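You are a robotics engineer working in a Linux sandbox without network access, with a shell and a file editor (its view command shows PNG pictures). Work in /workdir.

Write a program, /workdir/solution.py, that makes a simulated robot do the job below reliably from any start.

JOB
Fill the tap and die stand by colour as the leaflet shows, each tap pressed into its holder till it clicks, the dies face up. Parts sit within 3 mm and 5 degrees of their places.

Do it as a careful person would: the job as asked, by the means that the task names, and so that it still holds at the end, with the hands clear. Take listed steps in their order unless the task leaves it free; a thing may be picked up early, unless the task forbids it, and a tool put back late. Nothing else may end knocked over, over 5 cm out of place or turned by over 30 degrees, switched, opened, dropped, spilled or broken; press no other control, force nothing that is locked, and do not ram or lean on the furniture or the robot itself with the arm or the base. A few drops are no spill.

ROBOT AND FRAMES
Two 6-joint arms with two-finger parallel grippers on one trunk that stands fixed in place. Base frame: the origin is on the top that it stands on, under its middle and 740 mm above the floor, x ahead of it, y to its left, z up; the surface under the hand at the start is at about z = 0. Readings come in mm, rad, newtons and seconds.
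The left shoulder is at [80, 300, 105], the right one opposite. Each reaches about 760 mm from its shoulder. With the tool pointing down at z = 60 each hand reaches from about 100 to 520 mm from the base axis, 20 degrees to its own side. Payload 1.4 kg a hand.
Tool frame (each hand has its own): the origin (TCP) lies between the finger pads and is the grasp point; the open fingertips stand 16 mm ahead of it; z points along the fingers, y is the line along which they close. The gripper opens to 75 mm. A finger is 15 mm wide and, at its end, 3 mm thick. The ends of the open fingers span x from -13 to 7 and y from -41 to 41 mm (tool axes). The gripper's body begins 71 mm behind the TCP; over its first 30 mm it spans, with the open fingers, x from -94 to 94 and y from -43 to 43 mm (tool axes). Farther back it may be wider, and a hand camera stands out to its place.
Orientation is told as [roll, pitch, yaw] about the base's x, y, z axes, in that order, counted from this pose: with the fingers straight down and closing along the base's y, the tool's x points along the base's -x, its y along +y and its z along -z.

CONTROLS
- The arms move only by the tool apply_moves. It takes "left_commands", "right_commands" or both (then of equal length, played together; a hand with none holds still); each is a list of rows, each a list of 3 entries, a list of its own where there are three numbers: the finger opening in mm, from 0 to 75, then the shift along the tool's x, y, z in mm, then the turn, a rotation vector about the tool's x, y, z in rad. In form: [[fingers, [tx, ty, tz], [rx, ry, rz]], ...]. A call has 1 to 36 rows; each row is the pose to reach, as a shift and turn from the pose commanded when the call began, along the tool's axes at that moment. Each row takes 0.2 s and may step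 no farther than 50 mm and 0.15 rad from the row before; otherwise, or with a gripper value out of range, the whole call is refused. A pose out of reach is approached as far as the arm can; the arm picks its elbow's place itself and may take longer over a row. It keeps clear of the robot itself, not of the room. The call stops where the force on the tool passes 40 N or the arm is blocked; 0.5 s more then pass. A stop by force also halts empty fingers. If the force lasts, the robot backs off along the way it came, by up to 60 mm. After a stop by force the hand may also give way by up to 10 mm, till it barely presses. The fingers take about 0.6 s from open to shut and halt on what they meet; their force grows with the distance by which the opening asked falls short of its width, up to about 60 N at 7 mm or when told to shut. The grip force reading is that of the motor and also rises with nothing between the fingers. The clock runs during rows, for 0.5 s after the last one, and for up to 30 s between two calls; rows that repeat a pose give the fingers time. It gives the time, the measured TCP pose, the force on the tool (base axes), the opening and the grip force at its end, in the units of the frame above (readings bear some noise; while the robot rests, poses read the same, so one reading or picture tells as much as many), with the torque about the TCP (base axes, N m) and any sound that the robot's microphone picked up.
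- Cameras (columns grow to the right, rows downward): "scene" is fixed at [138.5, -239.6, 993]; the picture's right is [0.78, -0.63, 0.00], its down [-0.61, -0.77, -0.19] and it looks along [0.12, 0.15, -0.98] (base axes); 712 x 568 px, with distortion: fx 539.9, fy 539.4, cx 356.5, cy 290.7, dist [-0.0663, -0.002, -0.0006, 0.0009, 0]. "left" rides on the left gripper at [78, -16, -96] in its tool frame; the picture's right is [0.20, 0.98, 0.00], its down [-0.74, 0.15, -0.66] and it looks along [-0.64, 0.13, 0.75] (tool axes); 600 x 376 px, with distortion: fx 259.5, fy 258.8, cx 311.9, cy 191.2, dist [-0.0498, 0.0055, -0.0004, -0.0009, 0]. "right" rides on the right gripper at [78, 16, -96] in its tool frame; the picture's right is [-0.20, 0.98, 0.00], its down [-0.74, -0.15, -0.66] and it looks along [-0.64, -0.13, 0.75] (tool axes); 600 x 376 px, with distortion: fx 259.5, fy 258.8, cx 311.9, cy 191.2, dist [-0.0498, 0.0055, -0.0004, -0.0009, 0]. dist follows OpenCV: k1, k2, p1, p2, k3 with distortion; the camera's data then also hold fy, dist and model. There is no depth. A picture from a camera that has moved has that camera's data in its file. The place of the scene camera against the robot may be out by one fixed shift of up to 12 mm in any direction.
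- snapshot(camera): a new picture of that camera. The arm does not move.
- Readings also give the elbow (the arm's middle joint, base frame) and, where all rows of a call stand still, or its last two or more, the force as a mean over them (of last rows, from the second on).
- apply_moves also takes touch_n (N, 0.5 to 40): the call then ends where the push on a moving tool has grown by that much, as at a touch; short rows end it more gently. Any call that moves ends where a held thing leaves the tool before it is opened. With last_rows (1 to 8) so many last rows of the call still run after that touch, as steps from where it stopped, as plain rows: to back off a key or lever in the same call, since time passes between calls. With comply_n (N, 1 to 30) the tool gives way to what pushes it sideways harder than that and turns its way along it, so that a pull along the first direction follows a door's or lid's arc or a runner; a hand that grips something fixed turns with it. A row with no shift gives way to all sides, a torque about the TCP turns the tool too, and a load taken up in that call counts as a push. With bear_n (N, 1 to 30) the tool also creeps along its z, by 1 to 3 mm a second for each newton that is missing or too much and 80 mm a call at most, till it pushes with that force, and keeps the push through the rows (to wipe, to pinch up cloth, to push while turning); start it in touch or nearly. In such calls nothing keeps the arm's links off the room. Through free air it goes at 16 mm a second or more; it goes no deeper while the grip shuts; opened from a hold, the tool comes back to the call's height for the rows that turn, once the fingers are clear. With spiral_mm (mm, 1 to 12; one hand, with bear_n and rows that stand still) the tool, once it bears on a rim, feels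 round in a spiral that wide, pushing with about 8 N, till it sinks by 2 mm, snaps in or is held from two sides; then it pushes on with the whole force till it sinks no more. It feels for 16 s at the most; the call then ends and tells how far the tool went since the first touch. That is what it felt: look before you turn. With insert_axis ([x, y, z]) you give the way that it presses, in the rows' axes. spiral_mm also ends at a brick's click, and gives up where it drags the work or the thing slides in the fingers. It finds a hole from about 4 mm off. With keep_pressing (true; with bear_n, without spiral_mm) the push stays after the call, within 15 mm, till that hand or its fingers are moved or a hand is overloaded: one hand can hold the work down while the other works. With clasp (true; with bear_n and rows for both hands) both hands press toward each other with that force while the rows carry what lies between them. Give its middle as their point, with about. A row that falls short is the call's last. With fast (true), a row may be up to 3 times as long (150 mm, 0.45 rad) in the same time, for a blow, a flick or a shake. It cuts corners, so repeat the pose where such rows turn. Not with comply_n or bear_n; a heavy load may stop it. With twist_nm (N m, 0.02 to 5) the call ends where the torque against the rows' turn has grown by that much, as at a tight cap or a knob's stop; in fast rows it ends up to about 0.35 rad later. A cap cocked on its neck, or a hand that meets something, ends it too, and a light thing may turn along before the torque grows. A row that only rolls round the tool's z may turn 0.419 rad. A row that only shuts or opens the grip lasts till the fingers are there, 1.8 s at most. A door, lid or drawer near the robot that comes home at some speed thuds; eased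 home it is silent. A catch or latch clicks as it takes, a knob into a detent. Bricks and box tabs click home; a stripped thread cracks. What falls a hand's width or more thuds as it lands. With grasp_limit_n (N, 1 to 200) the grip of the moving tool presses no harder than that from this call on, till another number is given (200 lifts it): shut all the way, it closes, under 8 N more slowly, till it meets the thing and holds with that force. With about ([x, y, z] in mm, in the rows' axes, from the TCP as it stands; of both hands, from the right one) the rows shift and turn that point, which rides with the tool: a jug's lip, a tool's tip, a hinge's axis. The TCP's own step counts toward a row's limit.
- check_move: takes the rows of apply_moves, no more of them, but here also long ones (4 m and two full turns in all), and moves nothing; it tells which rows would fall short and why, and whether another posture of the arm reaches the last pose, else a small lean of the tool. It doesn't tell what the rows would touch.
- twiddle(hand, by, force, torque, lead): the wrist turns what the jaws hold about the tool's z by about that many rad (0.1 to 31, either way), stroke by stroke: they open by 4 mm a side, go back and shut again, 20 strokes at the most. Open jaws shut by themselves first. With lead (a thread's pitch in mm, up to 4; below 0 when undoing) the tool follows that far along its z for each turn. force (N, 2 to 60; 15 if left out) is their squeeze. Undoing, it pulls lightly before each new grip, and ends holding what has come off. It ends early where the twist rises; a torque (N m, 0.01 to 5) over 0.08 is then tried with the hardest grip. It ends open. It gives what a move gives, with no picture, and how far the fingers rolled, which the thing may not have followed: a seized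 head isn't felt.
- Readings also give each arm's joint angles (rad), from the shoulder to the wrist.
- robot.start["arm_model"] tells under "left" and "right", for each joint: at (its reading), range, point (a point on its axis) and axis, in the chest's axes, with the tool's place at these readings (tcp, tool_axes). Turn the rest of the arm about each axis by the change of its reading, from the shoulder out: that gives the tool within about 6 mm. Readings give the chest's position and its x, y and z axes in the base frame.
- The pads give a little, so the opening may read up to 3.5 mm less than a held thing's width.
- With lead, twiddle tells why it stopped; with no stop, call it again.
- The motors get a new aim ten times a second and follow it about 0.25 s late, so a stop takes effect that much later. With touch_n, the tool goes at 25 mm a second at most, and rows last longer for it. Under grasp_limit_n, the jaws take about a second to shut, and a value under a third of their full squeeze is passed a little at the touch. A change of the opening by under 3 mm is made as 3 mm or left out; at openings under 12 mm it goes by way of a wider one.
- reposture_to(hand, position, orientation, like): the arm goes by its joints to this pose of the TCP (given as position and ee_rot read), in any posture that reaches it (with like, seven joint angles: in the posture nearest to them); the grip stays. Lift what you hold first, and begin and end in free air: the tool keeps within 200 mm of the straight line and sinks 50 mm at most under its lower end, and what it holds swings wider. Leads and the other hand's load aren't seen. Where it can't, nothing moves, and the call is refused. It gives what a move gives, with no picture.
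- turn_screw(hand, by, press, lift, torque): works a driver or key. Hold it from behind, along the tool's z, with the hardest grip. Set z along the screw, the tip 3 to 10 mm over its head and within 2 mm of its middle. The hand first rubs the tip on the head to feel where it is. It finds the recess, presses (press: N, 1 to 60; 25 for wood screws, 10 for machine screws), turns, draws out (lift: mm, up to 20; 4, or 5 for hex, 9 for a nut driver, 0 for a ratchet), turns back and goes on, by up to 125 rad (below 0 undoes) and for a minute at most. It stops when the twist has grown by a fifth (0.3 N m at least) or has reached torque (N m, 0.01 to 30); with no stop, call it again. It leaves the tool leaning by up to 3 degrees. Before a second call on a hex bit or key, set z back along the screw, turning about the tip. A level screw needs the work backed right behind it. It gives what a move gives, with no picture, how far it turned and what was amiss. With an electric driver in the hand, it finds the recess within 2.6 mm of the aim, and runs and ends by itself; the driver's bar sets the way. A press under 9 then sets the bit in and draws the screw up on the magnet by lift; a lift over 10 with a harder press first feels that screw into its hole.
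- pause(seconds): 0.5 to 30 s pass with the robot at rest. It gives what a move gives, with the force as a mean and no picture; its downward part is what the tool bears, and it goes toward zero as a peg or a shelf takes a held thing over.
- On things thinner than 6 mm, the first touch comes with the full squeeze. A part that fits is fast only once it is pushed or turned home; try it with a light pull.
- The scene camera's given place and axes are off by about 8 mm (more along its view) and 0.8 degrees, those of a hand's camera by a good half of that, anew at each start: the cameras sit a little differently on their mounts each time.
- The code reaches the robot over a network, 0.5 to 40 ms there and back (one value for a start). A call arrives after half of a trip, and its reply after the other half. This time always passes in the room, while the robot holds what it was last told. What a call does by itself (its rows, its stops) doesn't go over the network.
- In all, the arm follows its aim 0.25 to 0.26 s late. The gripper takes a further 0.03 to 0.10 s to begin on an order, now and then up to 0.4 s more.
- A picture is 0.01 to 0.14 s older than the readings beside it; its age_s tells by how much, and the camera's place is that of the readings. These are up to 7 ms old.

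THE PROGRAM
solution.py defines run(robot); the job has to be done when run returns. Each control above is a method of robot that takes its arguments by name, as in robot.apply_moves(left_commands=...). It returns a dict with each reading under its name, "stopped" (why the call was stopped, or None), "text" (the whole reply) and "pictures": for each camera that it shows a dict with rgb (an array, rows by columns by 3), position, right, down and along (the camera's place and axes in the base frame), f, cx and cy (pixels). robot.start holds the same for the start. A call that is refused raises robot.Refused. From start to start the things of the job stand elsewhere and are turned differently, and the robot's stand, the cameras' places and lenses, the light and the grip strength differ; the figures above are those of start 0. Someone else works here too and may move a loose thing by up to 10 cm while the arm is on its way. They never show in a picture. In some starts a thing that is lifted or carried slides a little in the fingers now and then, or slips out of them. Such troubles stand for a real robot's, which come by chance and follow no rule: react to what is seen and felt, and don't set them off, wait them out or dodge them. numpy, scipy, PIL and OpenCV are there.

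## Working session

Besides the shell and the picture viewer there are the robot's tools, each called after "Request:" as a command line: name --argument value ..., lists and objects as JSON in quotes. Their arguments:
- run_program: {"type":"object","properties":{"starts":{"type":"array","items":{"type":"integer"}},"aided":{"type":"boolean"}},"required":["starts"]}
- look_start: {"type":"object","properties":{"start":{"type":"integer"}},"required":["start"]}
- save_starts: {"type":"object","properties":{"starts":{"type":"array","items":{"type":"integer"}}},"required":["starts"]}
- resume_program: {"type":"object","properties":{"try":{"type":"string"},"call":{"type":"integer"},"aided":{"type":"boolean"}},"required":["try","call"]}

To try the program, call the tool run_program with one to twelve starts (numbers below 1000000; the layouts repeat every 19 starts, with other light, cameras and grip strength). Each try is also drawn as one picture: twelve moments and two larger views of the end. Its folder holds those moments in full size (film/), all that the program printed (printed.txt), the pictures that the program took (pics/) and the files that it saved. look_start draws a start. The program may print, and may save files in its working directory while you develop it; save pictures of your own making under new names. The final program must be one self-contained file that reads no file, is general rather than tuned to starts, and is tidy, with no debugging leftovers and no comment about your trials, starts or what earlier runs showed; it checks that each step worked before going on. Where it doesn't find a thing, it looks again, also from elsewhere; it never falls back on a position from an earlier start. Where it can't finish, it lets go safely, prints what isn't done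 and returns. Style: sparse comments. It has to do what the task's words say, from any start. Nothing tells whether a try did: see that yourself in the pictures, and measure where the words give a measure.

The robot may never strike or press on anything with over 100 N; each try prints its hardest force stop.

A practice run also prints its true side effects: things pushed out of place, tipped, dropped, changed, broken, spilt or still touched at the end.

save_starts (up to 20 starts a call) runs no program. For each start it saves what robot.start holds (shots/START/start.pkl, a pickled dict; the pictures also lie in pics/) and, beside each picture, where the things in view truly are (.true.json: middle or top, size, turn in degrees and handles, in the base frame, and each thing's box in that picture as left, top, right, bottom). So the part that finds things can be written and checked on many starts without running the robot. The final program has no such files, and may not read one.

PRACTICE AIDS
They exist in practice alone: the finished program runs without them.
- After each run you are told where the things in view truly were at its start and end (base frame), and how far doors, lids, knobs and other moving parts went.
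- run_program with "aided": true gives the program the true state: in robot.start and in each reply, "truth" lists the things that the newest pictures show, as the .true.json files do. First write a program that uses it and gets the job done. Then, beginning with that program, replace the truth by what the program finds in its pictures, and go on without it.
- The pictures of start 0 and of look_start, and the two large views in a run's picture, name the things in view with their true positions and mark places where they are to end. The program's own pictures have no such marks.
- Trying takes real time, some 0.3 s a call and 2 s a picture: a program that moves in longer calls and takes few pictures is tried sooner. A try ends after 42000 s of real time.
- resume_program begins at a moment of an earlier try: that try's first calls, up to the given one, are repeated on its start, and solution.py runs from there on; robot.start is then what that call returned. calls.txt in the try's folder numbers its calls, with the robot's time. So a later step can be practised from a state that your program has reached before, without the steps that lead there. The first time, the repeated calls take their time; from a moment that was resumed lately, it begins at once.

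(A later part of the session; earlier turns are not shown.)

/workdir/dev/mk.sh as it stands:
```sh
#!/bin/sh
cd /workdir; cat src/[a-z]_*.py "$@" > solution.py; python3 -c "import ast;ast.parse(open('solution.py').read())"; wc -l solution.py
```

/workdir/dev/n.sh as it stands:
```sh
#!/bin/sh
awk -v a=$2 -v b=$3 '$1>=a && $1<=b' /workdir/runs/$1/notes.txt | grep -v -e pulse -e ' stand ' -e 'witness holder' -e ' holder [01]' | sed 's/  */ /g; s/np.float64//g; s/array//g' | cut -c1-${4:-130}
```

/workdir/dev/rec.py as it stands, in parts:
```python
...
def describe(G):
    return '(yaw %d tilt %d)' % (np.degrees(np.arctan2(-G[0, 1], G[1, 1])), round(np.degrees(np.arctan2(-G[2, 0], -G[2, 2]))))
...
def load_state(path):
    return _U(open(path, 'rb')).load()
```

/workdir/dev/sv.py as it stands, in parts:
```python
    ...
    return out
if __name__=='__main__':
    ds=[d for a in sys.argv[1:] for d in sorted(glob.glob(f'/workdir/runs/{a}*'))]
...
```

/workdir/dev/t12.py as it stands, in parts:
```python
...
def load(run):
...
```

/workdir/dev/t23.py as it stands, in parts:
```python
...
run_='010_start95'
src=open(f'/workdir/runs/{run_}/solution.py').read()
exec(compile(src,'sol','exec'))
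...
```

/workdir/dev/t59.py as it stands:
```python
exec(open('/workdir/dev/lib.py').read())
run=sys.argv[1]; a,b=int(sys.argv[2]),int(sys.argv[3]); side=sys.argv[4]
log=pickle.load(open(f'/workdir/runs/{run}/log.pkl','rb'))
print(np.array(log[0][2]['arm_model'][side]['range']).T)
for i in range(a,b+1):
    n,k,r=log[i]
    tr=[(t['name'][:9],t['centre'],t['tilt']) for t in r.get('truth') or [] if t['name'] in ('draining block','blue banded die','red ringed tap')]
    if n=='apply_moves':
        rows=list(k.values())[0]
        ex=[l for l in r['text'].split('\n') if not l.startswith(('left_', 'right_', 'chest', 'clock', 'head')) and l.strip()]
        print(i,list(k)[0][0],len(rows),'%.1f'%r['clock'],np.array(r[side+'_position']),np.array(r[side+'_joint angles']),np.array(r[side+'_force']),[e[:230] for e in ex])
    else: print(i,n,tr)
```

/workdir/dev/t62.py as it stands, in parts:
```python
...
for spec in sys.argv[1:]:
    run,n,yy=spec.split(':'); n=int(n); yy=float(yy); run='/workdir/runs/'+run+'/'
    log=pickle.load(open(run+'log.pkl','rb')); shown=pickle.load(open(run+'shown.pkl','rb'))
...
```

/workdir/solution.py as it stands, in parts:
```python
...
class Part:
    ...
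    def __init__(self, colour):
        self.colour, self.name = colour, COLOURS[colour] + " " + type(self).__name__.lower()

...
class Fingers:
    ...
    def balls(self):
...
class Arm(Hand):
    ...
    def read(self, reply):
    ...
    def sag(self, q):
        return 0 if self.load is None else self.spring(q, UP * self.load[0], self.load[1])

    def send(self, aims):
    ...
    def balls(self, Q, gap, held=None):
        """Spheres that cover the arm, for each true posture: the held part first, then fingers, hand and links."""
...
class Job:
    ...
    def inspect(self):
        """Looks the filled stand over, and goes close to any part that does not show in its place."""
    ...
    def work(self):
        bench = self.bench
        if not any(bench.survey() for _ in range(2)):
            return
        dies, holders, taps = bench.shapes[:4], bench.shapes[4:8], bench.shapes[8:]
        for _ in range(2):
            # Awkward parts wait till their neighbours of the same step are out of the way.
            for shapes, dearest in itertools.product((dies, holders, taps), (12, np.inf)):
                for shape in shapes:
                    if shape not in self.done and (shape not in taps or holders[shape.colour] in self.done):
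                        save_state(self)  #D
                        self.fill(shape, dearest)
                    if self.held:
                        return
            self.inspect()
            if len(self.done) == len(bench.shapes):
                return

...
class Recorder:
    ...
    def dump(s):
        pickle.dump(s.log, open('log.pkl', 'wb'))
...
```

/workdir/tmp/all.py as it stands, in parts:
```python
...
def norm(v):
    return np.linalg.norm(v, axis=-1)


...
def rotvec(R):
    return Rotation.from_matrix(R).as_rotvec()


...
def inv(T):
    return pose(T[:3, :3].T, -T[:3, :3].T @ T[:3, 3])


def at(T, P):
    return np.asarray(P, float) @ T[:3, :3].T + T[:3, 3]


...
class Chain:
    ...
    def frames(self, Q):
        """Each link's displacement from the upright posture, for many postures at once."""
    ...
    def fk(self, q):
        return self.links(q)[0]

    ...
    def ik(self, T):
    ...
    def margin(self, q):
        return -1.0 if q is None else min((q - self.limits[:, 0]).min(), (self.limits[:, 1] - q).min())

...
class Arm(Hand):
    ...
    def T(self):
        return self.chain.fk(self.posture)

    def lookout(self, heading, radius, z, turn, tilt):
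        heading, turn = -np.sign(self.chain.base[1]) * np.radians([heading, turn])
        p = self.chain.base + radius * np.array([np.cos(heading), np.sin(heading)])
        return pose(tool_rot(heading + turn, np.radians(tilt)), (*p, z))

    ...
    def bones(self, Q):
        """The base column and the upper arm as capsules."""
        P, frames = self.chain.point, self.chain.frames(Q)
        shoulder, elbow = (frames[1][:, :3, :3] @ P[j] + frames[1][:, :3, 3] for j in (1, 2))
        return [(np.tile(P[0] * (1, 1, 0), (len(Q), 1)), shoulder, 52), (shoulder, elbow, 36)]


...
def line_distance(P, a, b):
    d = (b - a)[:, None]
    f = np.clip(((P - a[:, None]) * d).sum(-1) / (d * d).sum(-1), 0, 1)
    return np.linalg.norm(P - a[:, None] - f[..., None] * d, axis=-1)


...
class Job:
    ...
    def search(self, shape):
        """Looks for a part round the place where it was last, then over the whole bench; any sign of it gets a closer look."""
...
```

View /workdir/tmp/a.png

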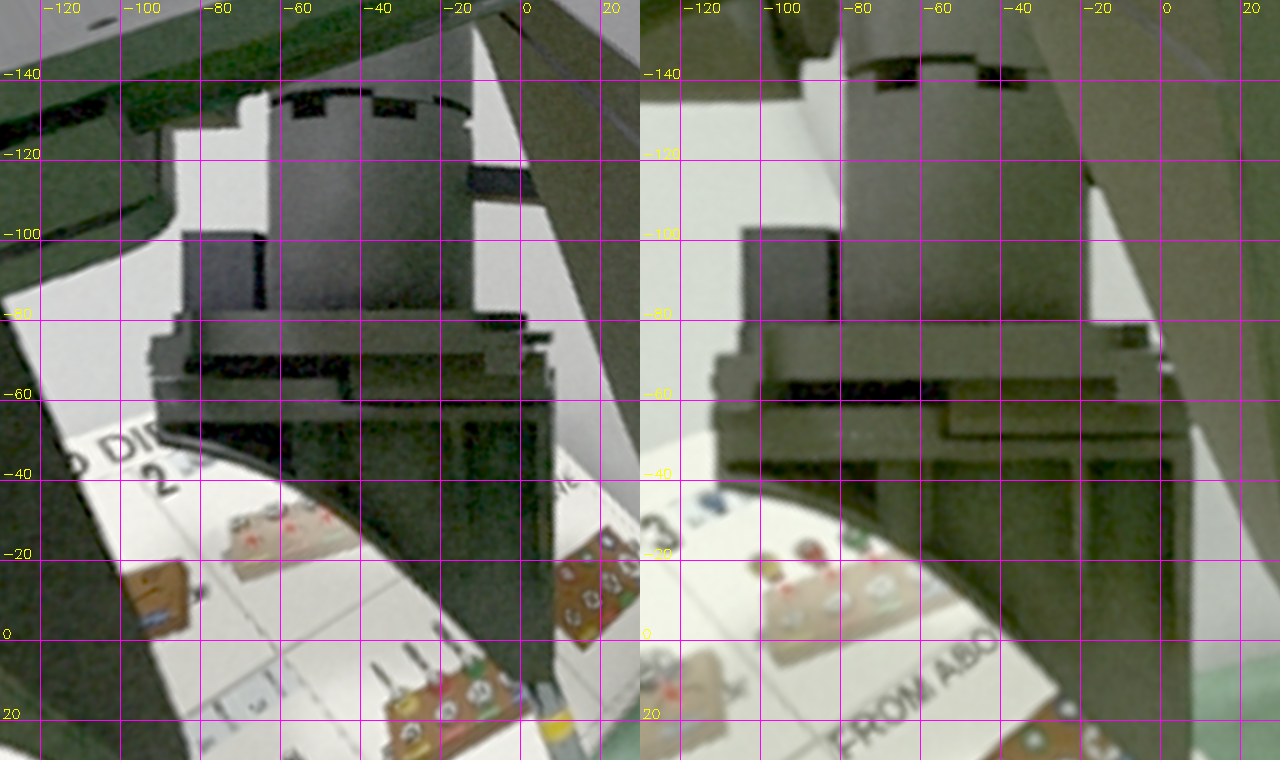

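```bash
cd /workdir && export OMP_NUM_THREADS=1 OPENBLAS_NUM_THREADS=1; grep -c "robot's body" runs/0[12]*/notes.txt | grep -v ":0"; grep -h "REMARK" runs/02*/notes.txt | sed 's/[0-9.]\+/N/g' | cut -c1-170 | sort | uniq -c | sort -rn | head -20
cat > dev/t63.py <<'E'
# replay a run with its own code and record the tracking surplus
import sys,pickle,numpy as np,os
run='/workdir/runs/'+sys.argv[1]+'/'
g={'__name__':'__main__'}; exec(open(run+'solution.py').read(),g)
log=pickle.load(open(run+'log.pkl','rb'))
class R:
    class Refused(Exception): pass
    start=log[0][2]; i=0
    def __getattr__(s,name):
        def call(**kw):
            R.i+=1; assert log[R.i][0]==name,(R.i,name,log[R.i][0]); return log[R.i][2]
        return call
g['save_state']=lambda *a:None
Arm=g['Arm']; send=Arm.send; rec=[]
def hook(s,aims):
    import inspect
    st=[f.function for f in inspect.stack(0)[1:5]]; loc=sys._getframe(1).f_locals
    try: send(s,aims)
    finally:
        C,r=s.balls(np.array(aims),s.gap)
        rec.append(dict(n=R.i,side=s.side,stack=st,free=loc.get('free'),aim=np.array(aims[-1]),aims=np.array(aims),q=s.q.copy(),sag=s.sag(s.q),way=loc.get('way'),stick=s.stick.copy(),doubt=s.doubt.copy(),gap=s.gap,text=s.reply['text'],force=s.reply[s.side+'_force'],goal=loc.get('last')))
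Arm.send=hook
try: g['_run'](R())
except Exception as e: print('ended',repr(e))
pickle.dump(rec,open('/workdir/tmp/rec_'+sys.argv[1]+'.pkl','wb')); print(R.i,len(log))
E
(timeout 560 python3 dev/t63.py 023_start300 &  timeout 560 python3 dev/t63.py 023_start302; wait)
```

```text
runs/018_start264/notes.txt:1
runs/023_start300/notes.txt:3
     46  N REMARK None ['heard: snap']
      3  N REMARK None ["left hand out of reach, approached as far as the arm can: row N (row N: the arm would meet the robot's body; short by N mm and N rad)"]
      2  N REMARK stopped in row N (left hand): the held thing left the tool; the commanded pose is now the measured one ['stopped in row N (left hand): the held thing left the t
      1  N REMARK stopped in row N (right hand): the held thing left the tool; the commanded pose is now the measured one ['stopped in row N (right hand): the held thing left the
ended AssertionError((47, 'apply_moves', 'snapshot'))
47 197
ended AssertionError((47, 'apply_moves', 'snapshot'))
47 548
```

```bash
cd /workdir && export OMP_NUM_THREADS=1 OPENBLAS_NUM_THREADS=1; sed -i "s/^g\['save_state'\]=lambda \*a:None/for k in 'save_state truth compare remark say show'.split(): g[k]=lambda *a:None/" dev/t63.py
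(timeout 560 python3 dev/t63.py 023_start300 &  timeout 560 python3 dev/t63.py 023_start302; wait)
```

```text
All dies, holders and taps are in place.
547 548
Not done: blue die, yellow holder, red holder, green holder, blue holder, yellow tap, red tap, green tap, blue tap
196 197
```

```bash
cd /workdir && export OMP_NUM_THREADS=1 OPENBLAS_NUM_THREADS=1; (timeout 560 python3 dev/t63.py 023_start301 &  timeout 560 python3 dev/t63.py 021_start286; wait); cat > dev/t64.py <<'E'
exec(open('/workdir/dev/lib.py').read())
for f in sorted(glob.glob('/workdir/tmp/rec_*.pkl')):
    rec=pickle.load(open(f,'rb')); print(f)
    M=[]
    for r in rec:
        if r['stack'][0]=='follow' and r['free']:
            m=(r['q']-r['goal'])*1e3; M.append(m)
            if np.abs(m).max()>35: print('  ',r['n'],r['side'],r['stack'][1:3],m.round(),r['doubt'].max().round(2),r['force'])
    print(np.percentile(np.abs(M),[50,90,99],axis=0).round())
rec=pickle.load(open('/workdir/tmp/rec_023_start300.pkl','rb'))
job=load_state('/workdir/runs/023_start300/state_148.pkl'); arm=job.bench.arms[1]
import re
for r in rec:
    if r['n']>=150 and r['side']=='left':
        m=re.search(r'row (\d+): the arm would.*?rad',r['text'])
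        C,rr=arm.balls(r['aims'],r['gap']); d=norm(C[...,:2])-rr
        i=d.argmin(1); k=d.min(1).argmin()
        print(r['n'],m and m.group(0),d.min(1).round(),C[k,i[k]].round(),at(inv(arm.chain.fk(r['aims'][k])),C[k,i[k]]).round())
E
python3 dev/t64.py
```

```text
All dies, holders and taps are in place.
454 455
All dies, holders and taps are in place.
477 478
/workdir/tmp/rec_021_start286.pkl
   103 left ['run', 'travel'] [-788. -197. -224.  -52.  226.  593.] 1.0 [-0.4, 0.5, -1.4]
   104 left ['run', 'visit'] [ 0.  5. 42.  8.  2. -4.] 1.0 [-4.9, 0.7, -2.2]
[[ 2.  5.  3.  3.  2.  2.]
 [ 5. 12.  9.  8.  6.  8.]
 [14. 18. 33. 16. 17. 16.]]
/workdir/tmp/rec_023_start300.pkl
   150 left ['run', 'travel'] [-11. -35. -38. -19.   6.   4.] 0.22 [0.7, 4.5, 12.2]
   152 left ['slide', 'close_on'] [   7.  -34.  -62. -236.  -42.  -26.] 0.12 [2.1, -6.5, 15.5]
   154 left ['slide', 'close_on'] [  5.  -9. -62.   2.  30. -23.] 1.0 [1.7, -6.1, 16.0]
   157 left ['slide', 'withdraw'] [-4. 41. 52. 64. -3. 26.] 1.0 [-0.8, 0.6, -1.2]
   162 left ['slide', 'close_on'] [-47.   9. -69. 114.   0. -50.] 1.0 [0.9, 0.9, 1.5]
   169 left ['slide', 'close_on'] [-154.   14.  -89.  233.    8. -204.] 1.0 [0.7, -0.8, 0.9]
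[[  3.   6.   3.   3.   2.   3.]
 [  7.  16.  14.  13.   9.  10.]
 [ 70.  36.  74. 233.  32.  84.]]
/workdir/tmp/rec_023_start301.pkl
[[ 2.  4.  4.  4.  2.  2.]
 [ 6. 11. 10. 10.  5.  7.]
 [10. 17. 17. 19.  9. 11.]]
/workdir/tmp/rec_023_start302.pkl
[[ 2.  5.  4.  3.  2.  2.]
 [ 6. 11.  9.  8.  6.  7.]
 [ 8. 19. 17. 13. 12. 10.]]
150 None [261. 265. 245. 225. 205. 185. 167. 149. 134. 120. 109. 100.  93.  88.  84.  74.  69.  69.] [ 14.  88. 197.] [  85.  -17. -104.]
152 None [67. 68. 69. 70. 71. 71.] [ 14.  86. 193.] [  85.  -17. -104.]
154 row 7: the arm would meet the robot's body; short by 14.0 mm and 0.052 rad [55. 58. 62. 68. 74. 79. 85. 85.] [  8.  74. 167.] [  85.  -17. -104.]
155 None [74. 74.] [  0.  94. 155.] [  85.  -17. -104.]
156 None [74. 74.] [  0.  94. 155.] [  85.  -17. -104.]
157 None [75. 76. 77. 78. 78.] [  5.  95. 171.] [  85.  -17. -104.]
158 None [81. 83. 86. 89. 92. 95. 98. 98.] [ 19.  99. 209.] [  85.  -17. -104.]
160 None [ 94.  92.  88.  88.  93.  98. 104.  97.  90.  85.  81.  79.  79.] [  3.  99. 196.] [  85.  -17. -104.]
162 row 2: the arm would meet the robot's body; short by 10.0 mm and 0.0 rad [76. 75. 76. 76.] [ -4.  95. 169.] [  85.  -17. -104.]
163 None [76. 76.] [  1.  96. 180.] [  85.  -17. -104.]
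164 None [76. 76.] [  1.  96. 180.] [  85.  -17. -104.]
165 None [78. 80. 81. 83. 83.] [  6.  98. 197.] [  85.  -17. -104.]
167 None [ 90. 102. 108. 108. 108. 109. 111. 113. 114. 114. 112. 111. 110. 109. 109. 110. 111. 112. 113. 115. 116. 116. 115. 115. 115. 115. 115. 117. 119. 119. 118. 116. 115.
 115. 113. 112. 111. 111.] [ 13. 109. 229.] [  85.  -17. -104.]
169 row 1: the arm would meet the robot's body; short by 12.0 mm and 0.017 rad [102.  95.  89.  89.] [ 55.  86. 114.] [-57.  49. -60.]
170 None [110. 110.] [ 76.  96. 136.] [-57.  49. -60.]
171 None [110. 110.] [ 76.  96. 136.] [-57.  49. -60.]
172 None [117. 124. 131. 139. 139.] [ 85.  98. 145.] [-57.  49. -60.]
174 None [135. 132. 129. 127. 126. 125. 122. 120. 117. 115. 111. 108. 106. 104. 102. 101. 100.  99.  99.  99.  96.  93.  90.  87.  85.  84.  84.  84.  85.  85.  86.  88.  89.
  89.  89.  77.  76.  81.  87.  80.  83.  84.  86.  89.  92.  96. 103. 103. 102. 102. 102. 102.  92.  89.  87.  86.  87.  88.  88.  88.  89.  90.  90.] [ 16.  76. 381.] [ -3. -38.  14.]
176 None [87. 82. 77. 77.] [-10.  89. 121.] [-57. -49. -60.]
178 None [75. 72. 72.] [ -4.  85. 101.] [-57. -49. -60.]
179 None [69. 71.] [ -8.  82. 117.] [-57. -49. -60.]
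180 None [69. 71.] [-9. 81. 99.] [-57. -49. -60.]
182 None [78. 72.] [ -5.  85. 111.] [-57. -49. -60.]
183 None [70. 72.] [ -9.  82. 102.] [-57. -49. -60.]
185 None [79. 79.] [  1.  92. 111.] [-57. -40. -60.]
187 None [74. 75. 75.] [  1.  87. 131.] [-57. -40. -60.]
188 None [74. 75. 75. 75. 75.] [  2.  87. 149.] [-57. -40. -60.]
189 None [77. 77. 77. 78. 78.] [  3.  90. 175.] [-57. -40. -60.]
190 None [77. 77.] [  2.  90. 192.] [-57. -40. -60.]
191 None [78. 78.] [  1.  91. 192.] [-57. -40. -60.]
192 None [79. 79.] [ -0.  92. 192.] [-57. -40. -60.]
193 None [79. 79. 79. 79. 79. 79. 79. 79. 79. 79. 79. 79. 79.] [ -1.  92. 141.] [-57. -40. -60.]
194 None [83. 83.] [ -1.  96. 111.] [-57. -40. -60.]
195 None [76. 76.] [ -7.  88. 111.] [-57. -50. -60.]
196 None [80. 85. 92. 97. 97.] [-13.  92. 129.] [-57. -50. -60.]
```

```bash
cd /workdir && export OMP_NUM_THREADS=1 OPENBLAS_NUM_THREADS=1; python3 dev/t59.py 023_start300 157 175 left | cut -c1-330; sh dev/n.sh 023_start300 159 200 150 | grep -v TRUE; grep "robot's body" runs/018_start264/notes.txt | cut -c1-250
```

```text
[[-2.58 -1.54  0.    0.03 -1.54  0.03 -2.06]
 [ 3.02  2.06  0.    3.05  1.54  3.11  2.06]]
157 l 5 273.3 [ 53.9 130.9  62.9] [ 1.1  -0.06  0.    2.28  1.23  1.29  1.03] [-0.8  0.6 -1.2] ["left joints allow a turn about the tool's z of: [3.316, -1.047]"]
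158 l 8 282.6 [ 61.  140.4  63.3] [ 0.77 -0.3   0.    2.52  1.16  1.09  1.25] [ 0.3 -1.5 -0.1] ["left joints allow a turn about the tool's z of: [0.0, -0.175]"]
159 snapshot [('blue band', [24.0, 127.0, 11.0], 0), ('red ringe', [167.0, 94.0, 23.0], 92), ('draining ', [274.0, 89.0, 25.0], 87)]
160 l 17 316.6 [ 42.9 129.9  69.2] [ 1.07 -0.33  0.    2.43  1.16  1.23  1.33] [ 0.3 -1.7  0.6] ["left joints allow a turn about the tool's z of: [3.84, -0.349]"]
161 snapshot [('blue band', [24.0, 127.0, 11.0], 0), ('red ringe', [167.0, 94.0, 23.0], 92), ('draining ', [274.0, 89.0, 25.0], 87)]
162 l 4 317.9 [ 38.5 130.8  53.4] [ 1.09 -0.29  0.    2.48  1.09  1.22  1.35] [0.9 0.9 1.5] ["left hand out of reach, approached as far as the arm can: row 2 (row 2: the arm would meet the robot's body; short by 10.0 mm and 0.0 rad)", "left joints allow a turn about the tool's z of: [3.84, -0.349]"]
163 l 2 318.9 [ 38.8 129.9  53.2] [ 1.09 -0.29  0.    2.48  1.09  1.22  1.35] [1.3 1.2 1. ] ["left joints allow a turn about the tool's z of: [3.84, -0.349]"]
164 l 2 319.8 [ 38.7 130.   53.1] [ 1.09 -0.29  0.    2.48  1.09  1.22  1.35] [1.1 0.3 1.3] ["left joints allow a turn about the tool's z of: [3.84, -0.349]"]
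165 l 5 321.3 [ 53.5 132.8  93.8] [ 1.   -0.32  0.    2.33  1.29  1.22  1.26] [ 0.1 -0.2 -1.3] ["left joints allow a turn about the tool's z of: [3.665, -0.698]"]
166 l 36 338.3 [ 61.5 145.3  57.7] [ 1.02 -0.37  0.    2.46  1.23  0.83 -1.71] [ 1.1 -1.5  0.8] ["left joints allow a turn about the tool's z of: [0.0, -0.873]"]
167 l 2 339.2 [ 55.9 144.7  54. ] [ 1.02 -0.38  0.    2.49  1.22  0.8  -1.77] [-0.4 -1.7  1. ] ["left joints allow a turn about the tool's z of: [0.0, -0.698]"]
168 snapshot [('blue band', [24.0, 127.0, 11.0], 0), ('red ringe', [167.0, 94.0, 23.0], 92), ('draining ', [274.0, 89.0, 25.0], 87)]
169 l 4 340.4 [ 55.9 144.4  53.9] [ 1.02 -0.38  0.    2.49  1.22  0.8  -1.77] [ 0.7 -0.8  0.9] ["left hand out of reach, approached as far as the arm can: row 1 (row 1: the arm would meet the robot's body; short by 12.0 mm and 0.017 rad)", "left joints allow a turn about the tool's z of: [0.0, -0.698]"]
170 l 2 341.3 [ 55.9 144.5  53.9] [ 1.02 -0.38  0.    2.49  1.22  0.8  -1.77] [-0.1 -1.1  0.3] ["left joints allow a turn about the tool's z of: [0.0, -0.698]"]
171 l 2 342.2 [ 55.9 144.5  53.9] [ 1.02 -0.38  0.    2.49  1.22  0.8  -1.77] [ 1.7 -1.6  0. ] ["left joints allow a turn about the tool's z of: [0.0, -0.698]"]
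172 l 5 343.8 [ 82.4 153.   83.7] [ 0.83 -0.3   0.    2.35  1.47  0.83 -2.04] [-1.6 -0.2 -0.9] ["left joints allow a turn about the tool's z of: [0.0, -3.491]"]
173 l 36 364.7 [ 74.4  97.4 392.1] [ 1.69 -0.47  0.    1.23  1.41  1.91  0.41] [1.  0.  2.2] ["left joints allow a turn about the tool's z of: [2.094, -1.745]"]
174 l 27 370.6 [ -4.3 147.3  58.4] [ 2.35 -0.39  0.    2.43  1.18  2.19  1.73] [ 0.  -1.   1.8] ["left joints allow a turn about the tool's z of: [1.571, -0.175]"]
175 snapshot [('blue band', [24.0, 127.0, 11.0], 0), ('red ringe', [167.0, 94.0, 23.0], 92), ('draining ', [274.0, 89.0, 25.0], 87)]
 159 spot 1.0 48 [-16.7 6. -2.8]
 159 SNAG the part is not where it was
 159 blue die left (yaw 159 tilt -20) 11.0 [135. -90. 0.]
 159 SNAG no clear way
 159 blue die left (yaw -68 tilt 36) 13.2 [135. -90. 0.]
 159 SNAG no clear way
 159 blue die left (yaw 131 tilt -10) 14.8 [135. -90. 0.]
 159 SNAG no clear way
 159 blue die left (yaw 11 tilt -20) 15.2 [135. -90. 0.]
 161 spot 0.78 38 [ 0.1 0.1 -2.1]
 162 REMARK None ["left hand out of reach, approached as far as the arm can: row 2 (row 2: the arm would meet the robot's body; short by 10.0 mm and 0
 165 SNAG the arm was stopped
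 165 blue die left (yaw -160 tilt 44) 18.2 [ 90. -120. 0.]
 168 spot 0.78 55 [-1.5 -1.6 0.2]
 169 REMARK None ["left hand out of reach, approached as far as the arm can: row 1 (row 1: the arm would meet the robot's body; short by 12.0 mm and 0
 172 SNAG the arm was stopped
 172 blue die left (yaw -40 tilt 36) 18.8 [135. -90. 0.]
 175 spot 0.93 63 [0.4 0.5 0.7]
 177 spot 0.82 56 [ 0.5 0.2 -0.1]
 177 at grasp [ 8.5 -5.2 -14.6]
 181 spot 0.74 51 [-0.3 0.5 1.1]
 181 at grasp [-1. -0.2 2.1]
 184 spot 0.78 53 [-0.4 0.3 1.4]
 184 at grasp [-0.7 -0.2 0.7]
 185 gap 54.5 54.8
 186 in hand 0.92 48 [ 0.3 -0. 0.4] [ 1.6 -4.9 -1.1]
 187 SNAG no clear way
 188 SNAG no clear way
 189 SNAG no clear way
 190 SNAG no clear way
 191 SNAG no clear way
 134 REMARK None ["right hand out of reach, approached as far as the arm can: row 2 (row 2: the arm would meet the robot's body; short by 9.0 mm and 0.017 rad)"]
```

```bash
cd /workdir && export OMP_NUM_THREADS=1 OPENBLAS_NUM_THREADS=1; cat > dev/t65.py <<'E'
exec(open('/workdir/dev/lib.py').read())
rec=pickle.load(open('/workdir/tmp/rec_023_start300.pkl','rb'))
job=load_state('/workdir/runs/023_start300/state_148.pkl'); arm=job.bench.arms[1]
import re
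for r in rec:
    if r['n'] in (152,154,158,160,162,166,167,169,174,176,178,179,180) and r['side']=='left':
        m=re.search(r'row (\d+): the arm would.*?rad',r['text'])
        Q=r['aims'][-1:]; C,rr=arm.balls(Q,r['gap']); T=arm.chain.fk(Q[0]); print(r['n'],m and m.group(0)[:7],Q[0],T[:3,3].round(),describe(T))
        for nm,d in [('mast',norm(C[...,:2])[:,:]-rr)]+[(nm,line_distance(C[:,:-8],a,b)-rr[:-8]) for nm,(a,b,_) in zip(('col','upper'),arm.bones(Q))]:
            i=d[0].argmin(); print('     ',nm,d[0,i].round(),C[0,i].round(),at(inv(T),C[0,i]).round())
        print('      links',C[0,-8:].round().tolist())
E
python3 dev/t65.py
```

```text
152 None [ 1.15 -0.02  2.37  1.02  1.25  1.09] [ 44. 113.  32.] (yaw -1 tilt -21)
      mast 71.0 [  2.  91. 159.] [  85.  -17. -104.]
      col 111.0 [ 73. 160.  88.] [ -6.  50. -60.]
      upper 111.0 [ 73. 160.  88.] [ -6.  50. -60.]
      links [[170.0, 50.0, 158.0], [145.0, 104.0, 171.0], [150.0, 89.0, 243.0], [132.0, 129.0, 269.0], [114.0, 168.0, 294.0], [95.0, 208.0, 319.0], [77.0, 248.0, 345.0], [59.0, 287.0, 370.0]]
154 row 7:  [ 1.16 -0.03  2.45  0.97  1.26  1.11] [ 37. 131.  16.] (yaw -1 tilt -21)
      mast 85.0 [ -6. 104. 141.] [  85.  -17. -104.]
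      col 98.0 [ 65. 175.  74.] [ -6.  49. -60.]
      upper 99.0 [ 65. 175.  74.] [ -6.  49. -60.]
      links [[161.0, 62.0, 141.0], [137.0, 116.0, 155.0], [143.0, 99.0, 227.0], [126.0, 137.0, 256.0], [109.0, 175.0, 284.0], [92.0, 213.0, 313.0], [75.0, 251.0, 341.0], [58.0, 289.0, 370.0]]
158 None [ 0.77 -0.31  2.53  1.12  1.06  1.25] [ 62. 133.  66.] (yaw 30 tilt -30)
      mast 98.0 [ 54. 105. 198.] [  85.  -17. -104.]
      col 68.0 [107. 215.  90.] [-57.  49. -60.]
      upper 68.0 [107. 215.  90.] [-57.  49. -60.]
      links [[212.0, 150.0, 176.0], [169.0, 191.0, 187.0], [178.0, 182.0, 260.0], [144.0, 214.0, 279.0], [111.0, 246.0, 299.0], [77.0, 278.0, 318.0], [43.0, 310.0, 337.0], [9.0, 342.0, 357.0]]
160 None [ 1.07 -0.35  2.45  1.13  1.21  1.35] [ 40. 128.  69.] (yaw 16 tilt -20)
      mast 79.0 [  3.  99. 196.] [  85.  -17. -104.]
      col 78.0 [ 97. 196. 106.] [-57.  49. -60.]
      upper 78.0 [ 97. 196. 106.] [-57.  49. -60.]
      links [[164.0, 103.0, 206.0], [135.0, 156.0, 210.0], [137.0, 150.0, 284.0], [113.0, 192.0, 298.0], [90.0, 235.0, 312.0], [66.0, 277.0, 326.0], [43.0, 320.0, 339.0], [19.0, 362.0, 353.0]]
162 row 2:  [ 1.14 -0.28  2.56  0.96  1.21  1.42] [ 28. 129.  32.] (yaw 16 tilt -20)
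      mast 76.0 [ -8.  95. 158.] [  85.  -17. -104.]
      col 80.0 [ 85. 196.  70.] [-57.  49. -60.]
      upper 82.0 [ 85. 196.  70.] [-57.  49. -60.]
      links [[150.0, 97.0, 166.0], [125.0, 151.0, 172.0], [126.0, 144.0, 246.0], [107.0, 185.0, 269.0], [88.0, 226.0, 291.0], [69.0, 267.0, 314.0], [50.0, 308.0, 337.0], [31.0, 348.0, 359.0]]
167 None [ 1.01 -0.38  2.5   1.21  0.8  -1.8 ] [ 56. 144.  54.] (yaw -157 tilt 44)
      mast 111.0 [ 76.  98. 137.] [-57.  49. -60.]
      col 67.0 [ 72. 203. 102.] [ -6. -49. -60.]
      upper 67.0 [ 72. 203. 102.] [ -6. -49. -60.]
      links [[166.0, 124.0, 194.0], [135.0, 175.0, 204.0], [140.0, 164.0, 277.0], [114.0, 204.0, 292.0], [89.0, 245.0, 306.0], [63.0, 286.0, 321.0], [37.0, 327.0, 335.0], [11.0, 368.0, 350.0]]
169 row 1:  [ 1.18 -0.41  2.6   0.97  0.78 -1.55] [ 34. 132.  33.] (yaw -156 tilt 44)
      mast 89.0 [ 55.  86. 114.] [-57.  49. -60.]
      col 81.0 [ 49. 192.  81.] [ -6. -49. -60.]
      upper 82.0 [ 49. 192.  81.] [ -6. -49. -60.]
      links [[135.0, 107.0, 182.0], [112.0, 163.0, 182.0], [111.0, 162.0, 256.0], [93.0, 206.0, 275.0], [75.0, 249.0, 293.0], [57.0, 292.0, 311.0], [39.0, 336.0, 329.0], [21.0, 379.0, 347.0]]
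174 None [ 2.34 -0.38  2.44  1.16  2.21  1.73] [ -5. 143.  56.] (yaw -36 tilt 38)
      mast 90.0 [-27.  99. 139.] [-57. -49. -60.]
      col 81.0 [ -0. 203. 106.] [ -6.  49. -60.]
      upper 81.0 [ -0. 203. 106.] [ -6.  49. -60.]
      links [[-99.0, 142.0, 209.0], [-57.0, 185.0, 214.0], [-62.0, 181.0, 288.0], [-28.0, 216.0, 301.0], [6.0, 252.0, 314.0], [40.0, 287.0, 326.0], [74.0, 322.0, 339.0], [108.0, 357.0, 352.0]]
176 None [ 2.22 -0.42  2.54  0.98  2.21  1.57] [ 11. 131.  37.] (yaw -37 tilt 37)
      mast 77.0 [-10.  89. 121.] [-57. -49. -60.]
      col 86.0 [ 17. 192.  86.] [ -6.  49. -60.]
      upper 86.0 [ 17. 192.  86.] [ -6.  49. -60.]
      links [[-75.0, 128.0, 198.0], [-38.0, 176.0, 196.0], [-37.0, 179.0, 270.0], [-9.0, 218.0, 285.0], [20.0, 256.0, 301.0], [49.0, 295.0, 316.0], [78.0, 333.0, 332.0], [106.0, 371.0, 347.0]]
178 None [ 2.16 -0.38  2.59  0.88  2.18  1.49] [ 18. 131.  19.] (yaw -37 tilt 36)
      mast 72.0 [ -4.  85. 101.] [-57. -49. -60.]
      col 89.0 [ 23. 188.  71.] [ -6.  49. -60.]
      upper 91.0 [ 23. 188.  71.] [ -6.  49. -60.]
      links [[-66.0, 118.0, 181.0], [-32.0, 168.0, 179.0], [-31.0, 172.0, 253.0], [-6.0, 210.0, 273.0], [20.0, 249.0, 292.0], [45.0, 288.0, 312.0], [71.0, 327.0, 332.0], [96.0, 366.0, 352.0]]
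179 None [ 2.17 -0.41  2.57  0.9   2.19  1.51] [ 16. 127.  26.] (yaw -37 tilt 37)
      mast 71.0 [ -4.  84. 110.] [-57. -49. -60.]
      col 91.0 [ 22. 187.  76.] [ -6.  49. -60.]
      upper 91.0 [ 22. 187.  76.] [ -6.  49. -60.]
      links [[-66.0, 120.0, 189.0], [-32.0, 170.0, 185.0], [-31.0, 175.0, 259.0], [-4.0, 214.0, 277.0], [22.0, 253.0, 295.0], [48.0, 292.0, 313.0], [74.0, 332.0, 331.0], [100.0, 371.0, 349.0]]
180 None [ 2.17 -0.41  2.57  0.9   2.19  1.51] [ 16. 127.  26.] (yaw -37 tilt 37)
      mast 71.0 [ -5.  84. 110.] [-57. -49. -60.]
      col 91.0 [ 22. 186.  76.] [ -6.  49. -60.]
      upper 91.0 [ 22. 186.  76.] [ -6.  49. -60.]
      links [[-66.0, 120.0, 190.0], [-32.0, 170.0, 185.0], [-31.0, 175.0, 259.0], [-4.0, 214.0, 277.0], [22.0, 253.0, 295.0], [48.0, 292.0, 313.0], [74.0, 332.0, 331.0], [100.0, 371.0, 349.0]]
```

```bash
cd /workdir && cat > dev/e14.py <<'E'


def run(robot):
    arm = Arm(robot, "left"); rnd = np.random.default_rng(1); out = []
    arm.run([arm.chain.ik(arm.lookout(50, 230, 190, 0, 10))])
    arm.opening = 73; arm.run([arm.chain.ik(arm.lookout(55, 230, 190, 0, 10))])
    M = arm.motors; T0 = M.fk(arm.aim)
    while len(out) < 700:
        T = arm.lookout(rnd.uniform(10, 140), rnd.uniform(110, 300), rnd.uniform(12, 110), rnd.uniform(-120, 120), rnd.uniform(-42, 48))
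        q = M.ik(T)
        if M.margin(q) < 0.08: continue
        Q = np.linspace(arm.aim, q, 15)[1:]
        rows = [[73, D[:3, 3].tolist(), rotvec(D[:3, :3]).tolist()] for D in (inv(T0) @ M.fk(x) for x in Q)]
        try: text = robot.check_move(left_commands=rows)["text"]
        except robot.Refused as e: text = "refused " + str(e)
        out.append((Q, text))
    pickle.dump(out, open("checks.pkl", "wb"))
    for Q, t in out[:6]: print(t[:400])
E
sh dev/mk.sh dev/rec.py dev/e14.py
```

```text
2193 solution.py
```

Request:
run_program --starts '[300]' --aided true

```text
start 300: the program ran to its end; ended at 19 s after 702 calls; force stops 0; side effects: none; picture: runs/024_start300/film.png
truly, at the start (base frame, mm): yellow tap holder middle [163.0, -246.0, 23.0], turned -96.0 degrees; yellow banded die middle [466.0, 190.0, 6.0], turned 85.0 degrees; red tap holder middle [437.0, -343.0, 23.0], turned 8.0 degrees; red banded die middle [280.0, 145.0, 7.0], turned -102.0 degrees; green tap holder middle [279.0, -352.0, 23.0], turned -157.0 degrees; green banded die middle [383.0, 155.0, 9.0], turned -84.0 degrees; blue tap holder middle [431.0, -265.0, 23.0], turned -86.0 degrees; blue banded die middle [44.0, 110.0, 11.0], turned 98.0 degrees; yellow ringed tap middle [323.0, 63.0, 49.0], turned -94.0 degrees; red ringed tap middle [193.0, 72.0, 54.0], turned -94.0 degrees; green ringed tap middle [388.0, 59.0, 61.0], turned -94.0 degrees; blue ringed tap middle [258.0, 68.0, 64.0], turned -94.0 degrees; knurled nut middle [307.0, 388.0, 86.0], turned -90.0 degrees; scrap tray middle [307.0, 261.0, 15.0], turned -90.0 degrees; chaser middle [331.0, 409.0, 45.0], turned -45.0 degrees; pipe guide middle [307.0, 433.0, 77.0], turned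 -90.0 degrees
truly, at the end (base frame, mm): yellow tap holder middle [163.0, -246.0, 23.0], turned -96.0 degrees; yellow banded die middle [466.0, 190.0, 6.0], turned 85.0 degrees; red tap holder middle [437.0, -343.0, 23.0], turned 8.0 degrees; green tap holder middle [279.0, -352.0, 23.0], turned -157.0 degrees; green banded die middle [383.0, 155.0, 9.0], turned -84.0 degrees; blue tap holder middle [431.0, -265.0, 23.0], turned -86.0 degrees; blue banded die middle [44.0, 110.0, 11.0], turned 98.0 degrees; red ringed tap middle [193.0, 72.0, 54.0], turned -94.0 degrees; green ringed tap middle [388.0, 59.0, 61.0], turned -94.0 degrees; draining block middle [291.0, 66.0, 14.0], turned -94.0 degrees; scrap tray middle [307.0, 261.0, 15.0], turned -90.0 degrees; tap set leaflet middle [591.0, -97.0, 133.0], turned -92.0 degrees; knurled nut middle [307.0, 388.0, 86.0], turned -90.0 degrees; chaser middle [331.0, 409.0, 45.0], turned -45.0 degrees; pipe guide middle [307.0, 433.0, 77.0], turned -90.0 degrees; die head cover middle [307.0, 433.0, 71.0], turned -90.0 degrees
left hand would fall short: row 14 (row 14: the arm would meet the robot's body; short by 17.0 mm and 0.175 rad; no clear posture reaches the last pose from here; it does with the tool turned by [0.017, 0.262, 0.0] rad about the base axes)
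left hand would fall short: row 8, 9, 10, 11, 12, 13, 14 (row 8: the arm would meet the robot's body; short by 4.0 mm and 0.035 rad; another posture of the arm reaches the last pose)
left hand would fall short: row 14 (row 14: the arm would meet the robot's body; short by 5.0 mm and 0.035 rad; no clear posture reaches the last pose from here; it does with the tool turned by [0.489, 0.017, -0.157] rad about the base axes)
left hand would fall short: row 10, 11, 12, 13, 14 (row 10: the arm would meet the robot's body; short by 16.0 mm and 0.07 rad; no clear posture reaches the last pose from here; it does with the tool turned by [-0.332, 0.14, -0.367] rad about the base axes)
left hand would fall short: row 14 (row 14: the arm would meet the robot's body; short by 3.0 mm and 0.035 rad; no clear posture reaches the last pose from here; it does with the tool turned by [0.209, 0.157, -0.052] rad about the base axes)
left hand would fall short: row 8, 9, 10, 11, 12, 13, 14 (row 8: the arm would meet the robot's body; short by 21.0 mm and 0.105 rad; no clear posture reaches the last pose from here; it does with the tool turned by [0.087, -0.227, -0.105] rad about the base axes)
```

```bash
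cd /workdir && export OMP_NUM_THREADS=1 OPENBLAS_NUM_THREADS=1; cat > dev/t66.py <<'E'
exec(open('/workdir/dev/lib.py').read())
import re
out=pickle.load(open('/workdir/runs/024_start300/checks.pkl','rb'))
log=pickle.load(open('/workdir/runs/024_start300/log.pkl','rb'))
class R: start=log[0][2]
REC=None
arm=Arm(R,'left'); arm.x=arm.x*0
from collections import Counter
print(Counter(re.sub(r'[\d.]+','N',(re.search(r'\(row \d+: ([^;]*)',t) or re.search('(.*)',t)).group(1))[:80] for Q,t in out))
B=[];OKQ=[]
for Q,t in out:
    m=re.search(r'\(row (\d+): the arm would meet the robot.s body; short by ([\d.]+) mm and ([\d.]+) rad',t)
    k=re.search(r'\(row (\d+)',t); k=int(k.group(1))-1 if k else len(Q)
    OKQ+=list(Q[:k])
    if m and k>0:
        A,Bq=arm.motors.fk(Q[k-1]),arm.motors.fk(Q[k]); f=1-float(m.group(2))/norm((A-Bq)[:3,3]); g=1-float(m.group(3))/norm(rotvec(A[:3,:3].T@Bq[:3,:3]))
        B.append(Q[k-1]+np.clip((f+g)/2,0,1)*(Q[k]-Q[k-1]))
B=np.array(B);OKQ=np.array(OKQ); print(len(B),len(OKQ))
pickle.dump((B,OKQ),open('/workdir/tmp/body.pkl','wb'))
def feats(Q):
    C,r=arm.balls(Q,73); (a,b,_),(c,d,_)=arm.bones(Q)
    mast=norm(C[...,:2])-r
    return np.c_[mast[:,:-8].min(1),mast[:,-8:].min(1),(line_distance(C[:,:-8],a,b)-r[:-8]).min(1),(line_distance(C[:,:-8],c,d)-r[:-8]).min(1)]
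fb,fo=feats(B),feats(OKQ)
print('ok min',np.percentile(fo,[0,0.2,1,5],axis=0).round())
for q,f in list(zip(B,fb))[:45]:
    T=arm.chain.fk(q); print(q,T[:3,3].round(),describe(T),f.round())
E
python3 dev/t66.py
```

```text
Traceback (most recent call last):
  File "/workdir/dev/t66.py", line 4, in <module>
    log=pickle.load(open('/workdir/runs/024_start300/log.pkl','rb'))
                    ~~~~^^^^^^^^^^^^^^^^^^^^^^^^^^^^^^^^^^^^^^^^^^^
FileNotFoundError: [Errno 2] No such file or directory: '/workdir/runs/024_start300/log.pkl'
```

```bash
cd /workdir && export OMP_NUM_THREADS=1 OPENBLAS_NUM_THREADS=1; sed -i 's#024_start300/log.pkl#023_start300/log.pkl#' dev/t66.py; python3 dev/t66.py
```

```text
Counter({'every row is in reach': 422, "the arm would meet the robot's body": 278})
278 8568
ok min [[-14. -37.  38.  35.]
 [  1. -22.  48.  43.]
 [ 13.   1.  57.  52.]
 [ 39.  36.  80.  72.]]
[ 1.58  0.11  2.13  0.89  1.8  -1.48] [138.  22.  38.] (yaw -175 tilt -13) [ 30.  22. 201. 201.]
[ 1.64 -0.02  1.93  1.23  1.68 -0.49] [ 82.  72. 107.] (yaw -122 tilt -3) [  6.   4. 152. 116.]
[ 0.72 -0.18  2.36  1.18  1.36  0.7 ] [112. 172.  55.] (yaw 0 tilt -18) [148. 226.  76.  76.]
[ 1.77 -0.07  2.07  1.24  2.06  1.25] [57. 83. 84.] (yaw -28 tilt 25) [ 25. -36. 151. 147.]
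[ 1.37 -0.57  2.41  1.21  1.37 -1.09] [ 91. 170.  76.] (yaw -141 tilt 13) [113. 106.  61.  61.]
[1.55 0.05 1.89 1.42 1.55 0.03] [ 57. 111. 112.] (yaw -86 tilt -12) [ 23.  27. 149.  85.]
[ 1.67 -0.13  2.1   0.94  2.02  0.94] [73. 33. 89.] (yaw -38 tilt 29) [ 10. -10. 190. 189.]
[ 1.57  0.13  1.82  1.25  1.76 -0.48] [112.  49. 101.] (yaw -118 tilt -8) [ 22.  21. 177. 130.]
[ 0.35 -0.73  2.44  1.33  1.05 -1.27] [143. 220.  89.] (yaw -95 tilt 30) [213. 262.  50.  50.]
[ 1.03 -0.45  2.43  1.18  1.31  1.13] [ 58. 146.  76.] (yaw 6 tilt -14) [113. 166.  70.  70.]
[ 0.65 -0.61  2.51  1.12  1.26 -1.11] [156. 210.  55.] (yaw -101 tilt 19) [192. 235.  53.  53.]
[ 1.7  -0.1   1.9   1.26  1.55 -0.5 ] [ 47.  73. 129.] (yaw -125 tilt 5) [ -0. -18. 152. 115.]
[ 1.62 -0.05  1.86  1.32  1.71 -0.29] [ 84.  78. 131.] (yaw -109 tilt -2) [ 10.   8. 154. 102.]
[ 2.11 -0.52  2.45  1.16  2.1   1.36] [ 27. 153.  64.] (yaw -41 tilt 31) [88. 93. 68. 68.]
[ 1.59 -0.08  2.02  1.26  1.53  0.29] [ 37. 107.  98.] (yaw -74 tilt -4) [ 22.  14. 136. 104.]
[ 1.96 -0.53  2.44  1.29  1.79 -0.99] [ 90. 181.  81.] (yaw -169 tilt -13) [114.  81.  47.  47.]
[ 1.75  0.02  2.    1.22  1.87 -0.45] [88. 83. 93.] (yaw -128 tilt -13) [  8. -21. 145. 108.]
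[ 1.6   0.14  1.74  1.4   1.76 -0.25] [ 95.  65. 120.] (yaw -107 tilt -11) [ 15.  12. 175. 106.]
[ 1.24 -0.71  2.45  0.9   1.24 -0.52] [ 87. 117.  96.] (yaw -105 tilt 34) [104. 132.  41.  41.]
[ 1.57  0.03  1.87  1.26  1.7  -0.42] [ 99.  66. 111.] (yaw -114 tilt -4) [ 15.  23. 159. 116.]
[ 1.51 -0.5   2.41  1.09  1.49 -0.52] [ 77. 161.  67.] (yaw -116 tilt 9) [97. 73. 51. 43.]
[ 1.08 -0.2   2.49  0.99  1.19  1.04] [ 39. 131.  38.] (yaw 0 tilt -23) [ 96. 154.  87.  87.]
[ 1.8  -0.04  1.93  1.29  1.91 -0.6 ] [ 88.  72. 128.] (yaw -139 tilt -13) [  4. -24. 173. 127.]
[ 1.73 -0.    2.15  1.31  1.71 -0.27] [ 72. 153.  74.] (yaw -116 tilt -19) [ 50. -21. 103.  59.]
[ 0.68 -0.4   2.56  1.03  1.51  0.78] [121. 198.  26.] (yaw 5 tilt -4) [160. 231.  53.  53.]
[ 1.55 -0.15  1.89  1.16  1.43 -0.43] [ 60.  50. 141.] (yaw -114 tilt 16) [  4.  28. 150. 123.]
[ 1.59  0.29  1.73  1.32  1.94 -0.63] [138.  35.  97.] (yaw -131 tilt -22) [ 31.  14. 214. 148.]
[ 1.44 -0.01  2.02  1.2   1.19  0.72] [ -0.  75. 104.] (yaw -38 tilt -18) [ 10.  62. 164. 160.]
[ 1.53 -0.07  2.07  1.04  1.19 -0.98] [42. 50. 78.] (yaw -146 tilt 21) [  3.  34. 159. 157.]
[ 1.65 -0.58  2.47  1.    1.63  0.24] [ 48. 156.  62.] (yaw -80 tilt 15) [86. 67. 40. 38.]
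[ 1.66 -0.07  1.83  1.17  1.73  0.48] [ 41.  35. 136.] (yaw -66 tilt 15) [ -7.  -1. 184. 159.]
[ 1.68  0.01  1.99  1.23  1.67 -0.43] [72. 89. 89.] (yaw -121 tilt -7) [ 10.  -8. 136. 102.]
[ 1.78 -0.11  2.06  1.33  1.85 -0.84] [ 99. 110. 112.] (yaw -151 tilt -18) [ 31. -24. 132. 128.]
[ 1.8  -0.22  2.17  1.15  1.76 -0.86] [79. 96. 97.] (yaw -152 tilt -7) [ 27.  -9. 132. 132.]
[ 1.49 -0.06  1.89  1.08  1.35 -0.63] [ 71.  23. 120.] (yaw -123 tilt 18) [  9.  47. 167. 150.]
[1.53 0.06 1.78 1.2  1.57 0.22] [ 62.  30. 116.] (yaw -75 tilt 6) [  7.  33. 178. 140.]
[ 1.63 -0.46  2.4   1.1   1.62  0.52] [ 38. 161.  66.] (yaw -63 tilt 7) [83. 53. 83. 79.]
[ 1.51 -0.05  1.87  1.16  1.43 -0.55] [ 74.  41. 122.] (yaw -118 tilt 12) [  8.  41. 161. 135.]
[ 1.54  0.09  2.22  1.23  1.78 -0.33] [113. 165.  48.] (yaw -110 tilt -25) [73. 29. 92. 60.]
[ 1.55 -0.11  1.85  1.16  1.44 -0.35] [ 59.  41. 143.] (yaw -110 tilt 16) [  1.  29. 157. 126.]
[ 1.58 -0.    1.82  1.26  1.66 -0.41] [ 90.  52. 127.] (yaw -113 tilt 2) [  9.  22. 167. 123.]
[ 0.6  -0.5   2.55  1.05  1.5  -1.09] [181. 251.  33.] (yaw -96 tilt 5) [218. 242.  52.  52.]
[ 1.75 -0.07  1.82  1.32  1.7  -0.57] [ 62.  63. 147.] (yaw -132 tilt 0) [ -5. -27. 179. 128.]
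[ 1.84 -0.23  2.01  1.28  1.85  0.83] [ 21. 100. 126.] (yaw -55 tilt 15) [ 22.  -6. 154. 151.]
[ 1.53 -0.48  2.42  1.38  1.88 -0.95] [147. 219.  93.] (yaw -144 tilt -20) [144.  85.  46.  46.]
```

```bash
cd /workdir && export OMP_NUM_THREADS=1 OPENBLAS_NUM_THREADS=1; cat > dev/t67.py <<'E'
exec(open('/workdir/dev/lib.py').read())
log=pickle.load(open('/workdir/runs/023_start300/log.pkl','rb'))
class R: start=log[0][2]
arm=Arm(R,'left'); arm.x=arm.x*0
B,OK=pickle.load(open('/workdir/tmp/body.pkl','rb'))
C,r=arm.balls(B,73); m=(norm(C[...,:2])-r).min(1)
F=B[m>55]; print(len(F))
# candidate points in the tool frame against column / upper arm
P=np.mgrid[-120:121:12,-72:73:12,-200:20:12].reshape(3,-1).T.astype(float)
def dist(Q,P):
    T=arm.chain.frames(Q)[5]@arm.chain.tool
    X=P@T[:,:3,:3].transpose(0,2,1)+T[:,None,:3,3]
    (a,b,_),(c,d,_)=arm.bones(Q)
    return X,dict(col=line_distance(X,a,b),upper=line_distance(X,c,d),shoulder=norm(X-c[:,None]),mast=norm(X[...,:2]))
O=OK[OK[:,2]>2.1][::2]
X,df=dist(F,P); X,do=dist(O,P)
left=np.ones(len(F),bool)
for it in range(5):
    best=None
    for k in ('col','upper','shoulder'):
        lo=np.percentile(do[k],0.3,axis=0); n=(df[k][left]<lo+5).sum(0); i=n.argmax()
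        if best is None or n[i]>best[0]: best=(n[i],k,i,lo[i])
    n,k,i,lo=best; print(n,k,P[i],lo,np.percentile(df[k][left][:,i],[0,25,50,75,100]).round()); left&=df[k][:,i]>=lo+5
    if not left.any(): break
for q in F[left][:20]: print(q)
E
python3 dev/t67.py
```

```text
81
30 upper [  72.  -12. -116.] 72.56729727887252 [ 64.  76. 114. 139. 182.]
22 upper [-24.   0. -68.] 112.98935180148128 [ 98. 116. 122. 134. 199.]
4 col [-72. -12. -92.] 128.61391894372787 [122. 150. 160. 181. 232.]
4 col [ 12.  72. -68.] 49.22142832329149 [ 49.  65.  76. 174. 198.]
4 upper [ 12. -48. -56.] 62.80634057707115 [ 64.  74. 168. 182. 198.]
[ 0.72 -0.18  2.36  1.18  1.36  0.7 ]
[ 1.03 -0.45  2.43  1.18  1.31  1.13]
[ 1.08 -0.2   2.49  0.99  1.19  1.04]
[ 1.1  -0.52  2.65  0.34  1.56 -0.02]
[ 0.7  -0.48  2.37  1.04  1.47 -0.4 ]
[1.38 0.21 2.18 1.21 1.39 0.28]
[ 0.82 -0.35  2.46  1.15  1.02 -1.51]
[ 1.1  -0.18  2.4   1.05  1.43  0.72]
[ 0.64 -0.5   2.43  1.25  1.38  1.08]
[ 1.32 -0.43  2.47  1.16  0.98 -1.44]
[ 2.02 -0.32  2.53  0.95  1.53  0.91]
[ 1.25 -0.19  2.38  1.08  1.47  0.46]
[ 0.77 -0.25  2.35  1.26  1.2   0.69]
[ 0.92 -0.01  2.42  1.02  1.18  0.88]
[ 0.88 -0.44  2.53  1.05  1.64  1.53]
[ 1.17 -0.21  2.45  1.03  1.32  1.03]
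[ 2.2  -0.52  2.39  1.23  1.5  -1.18]
```

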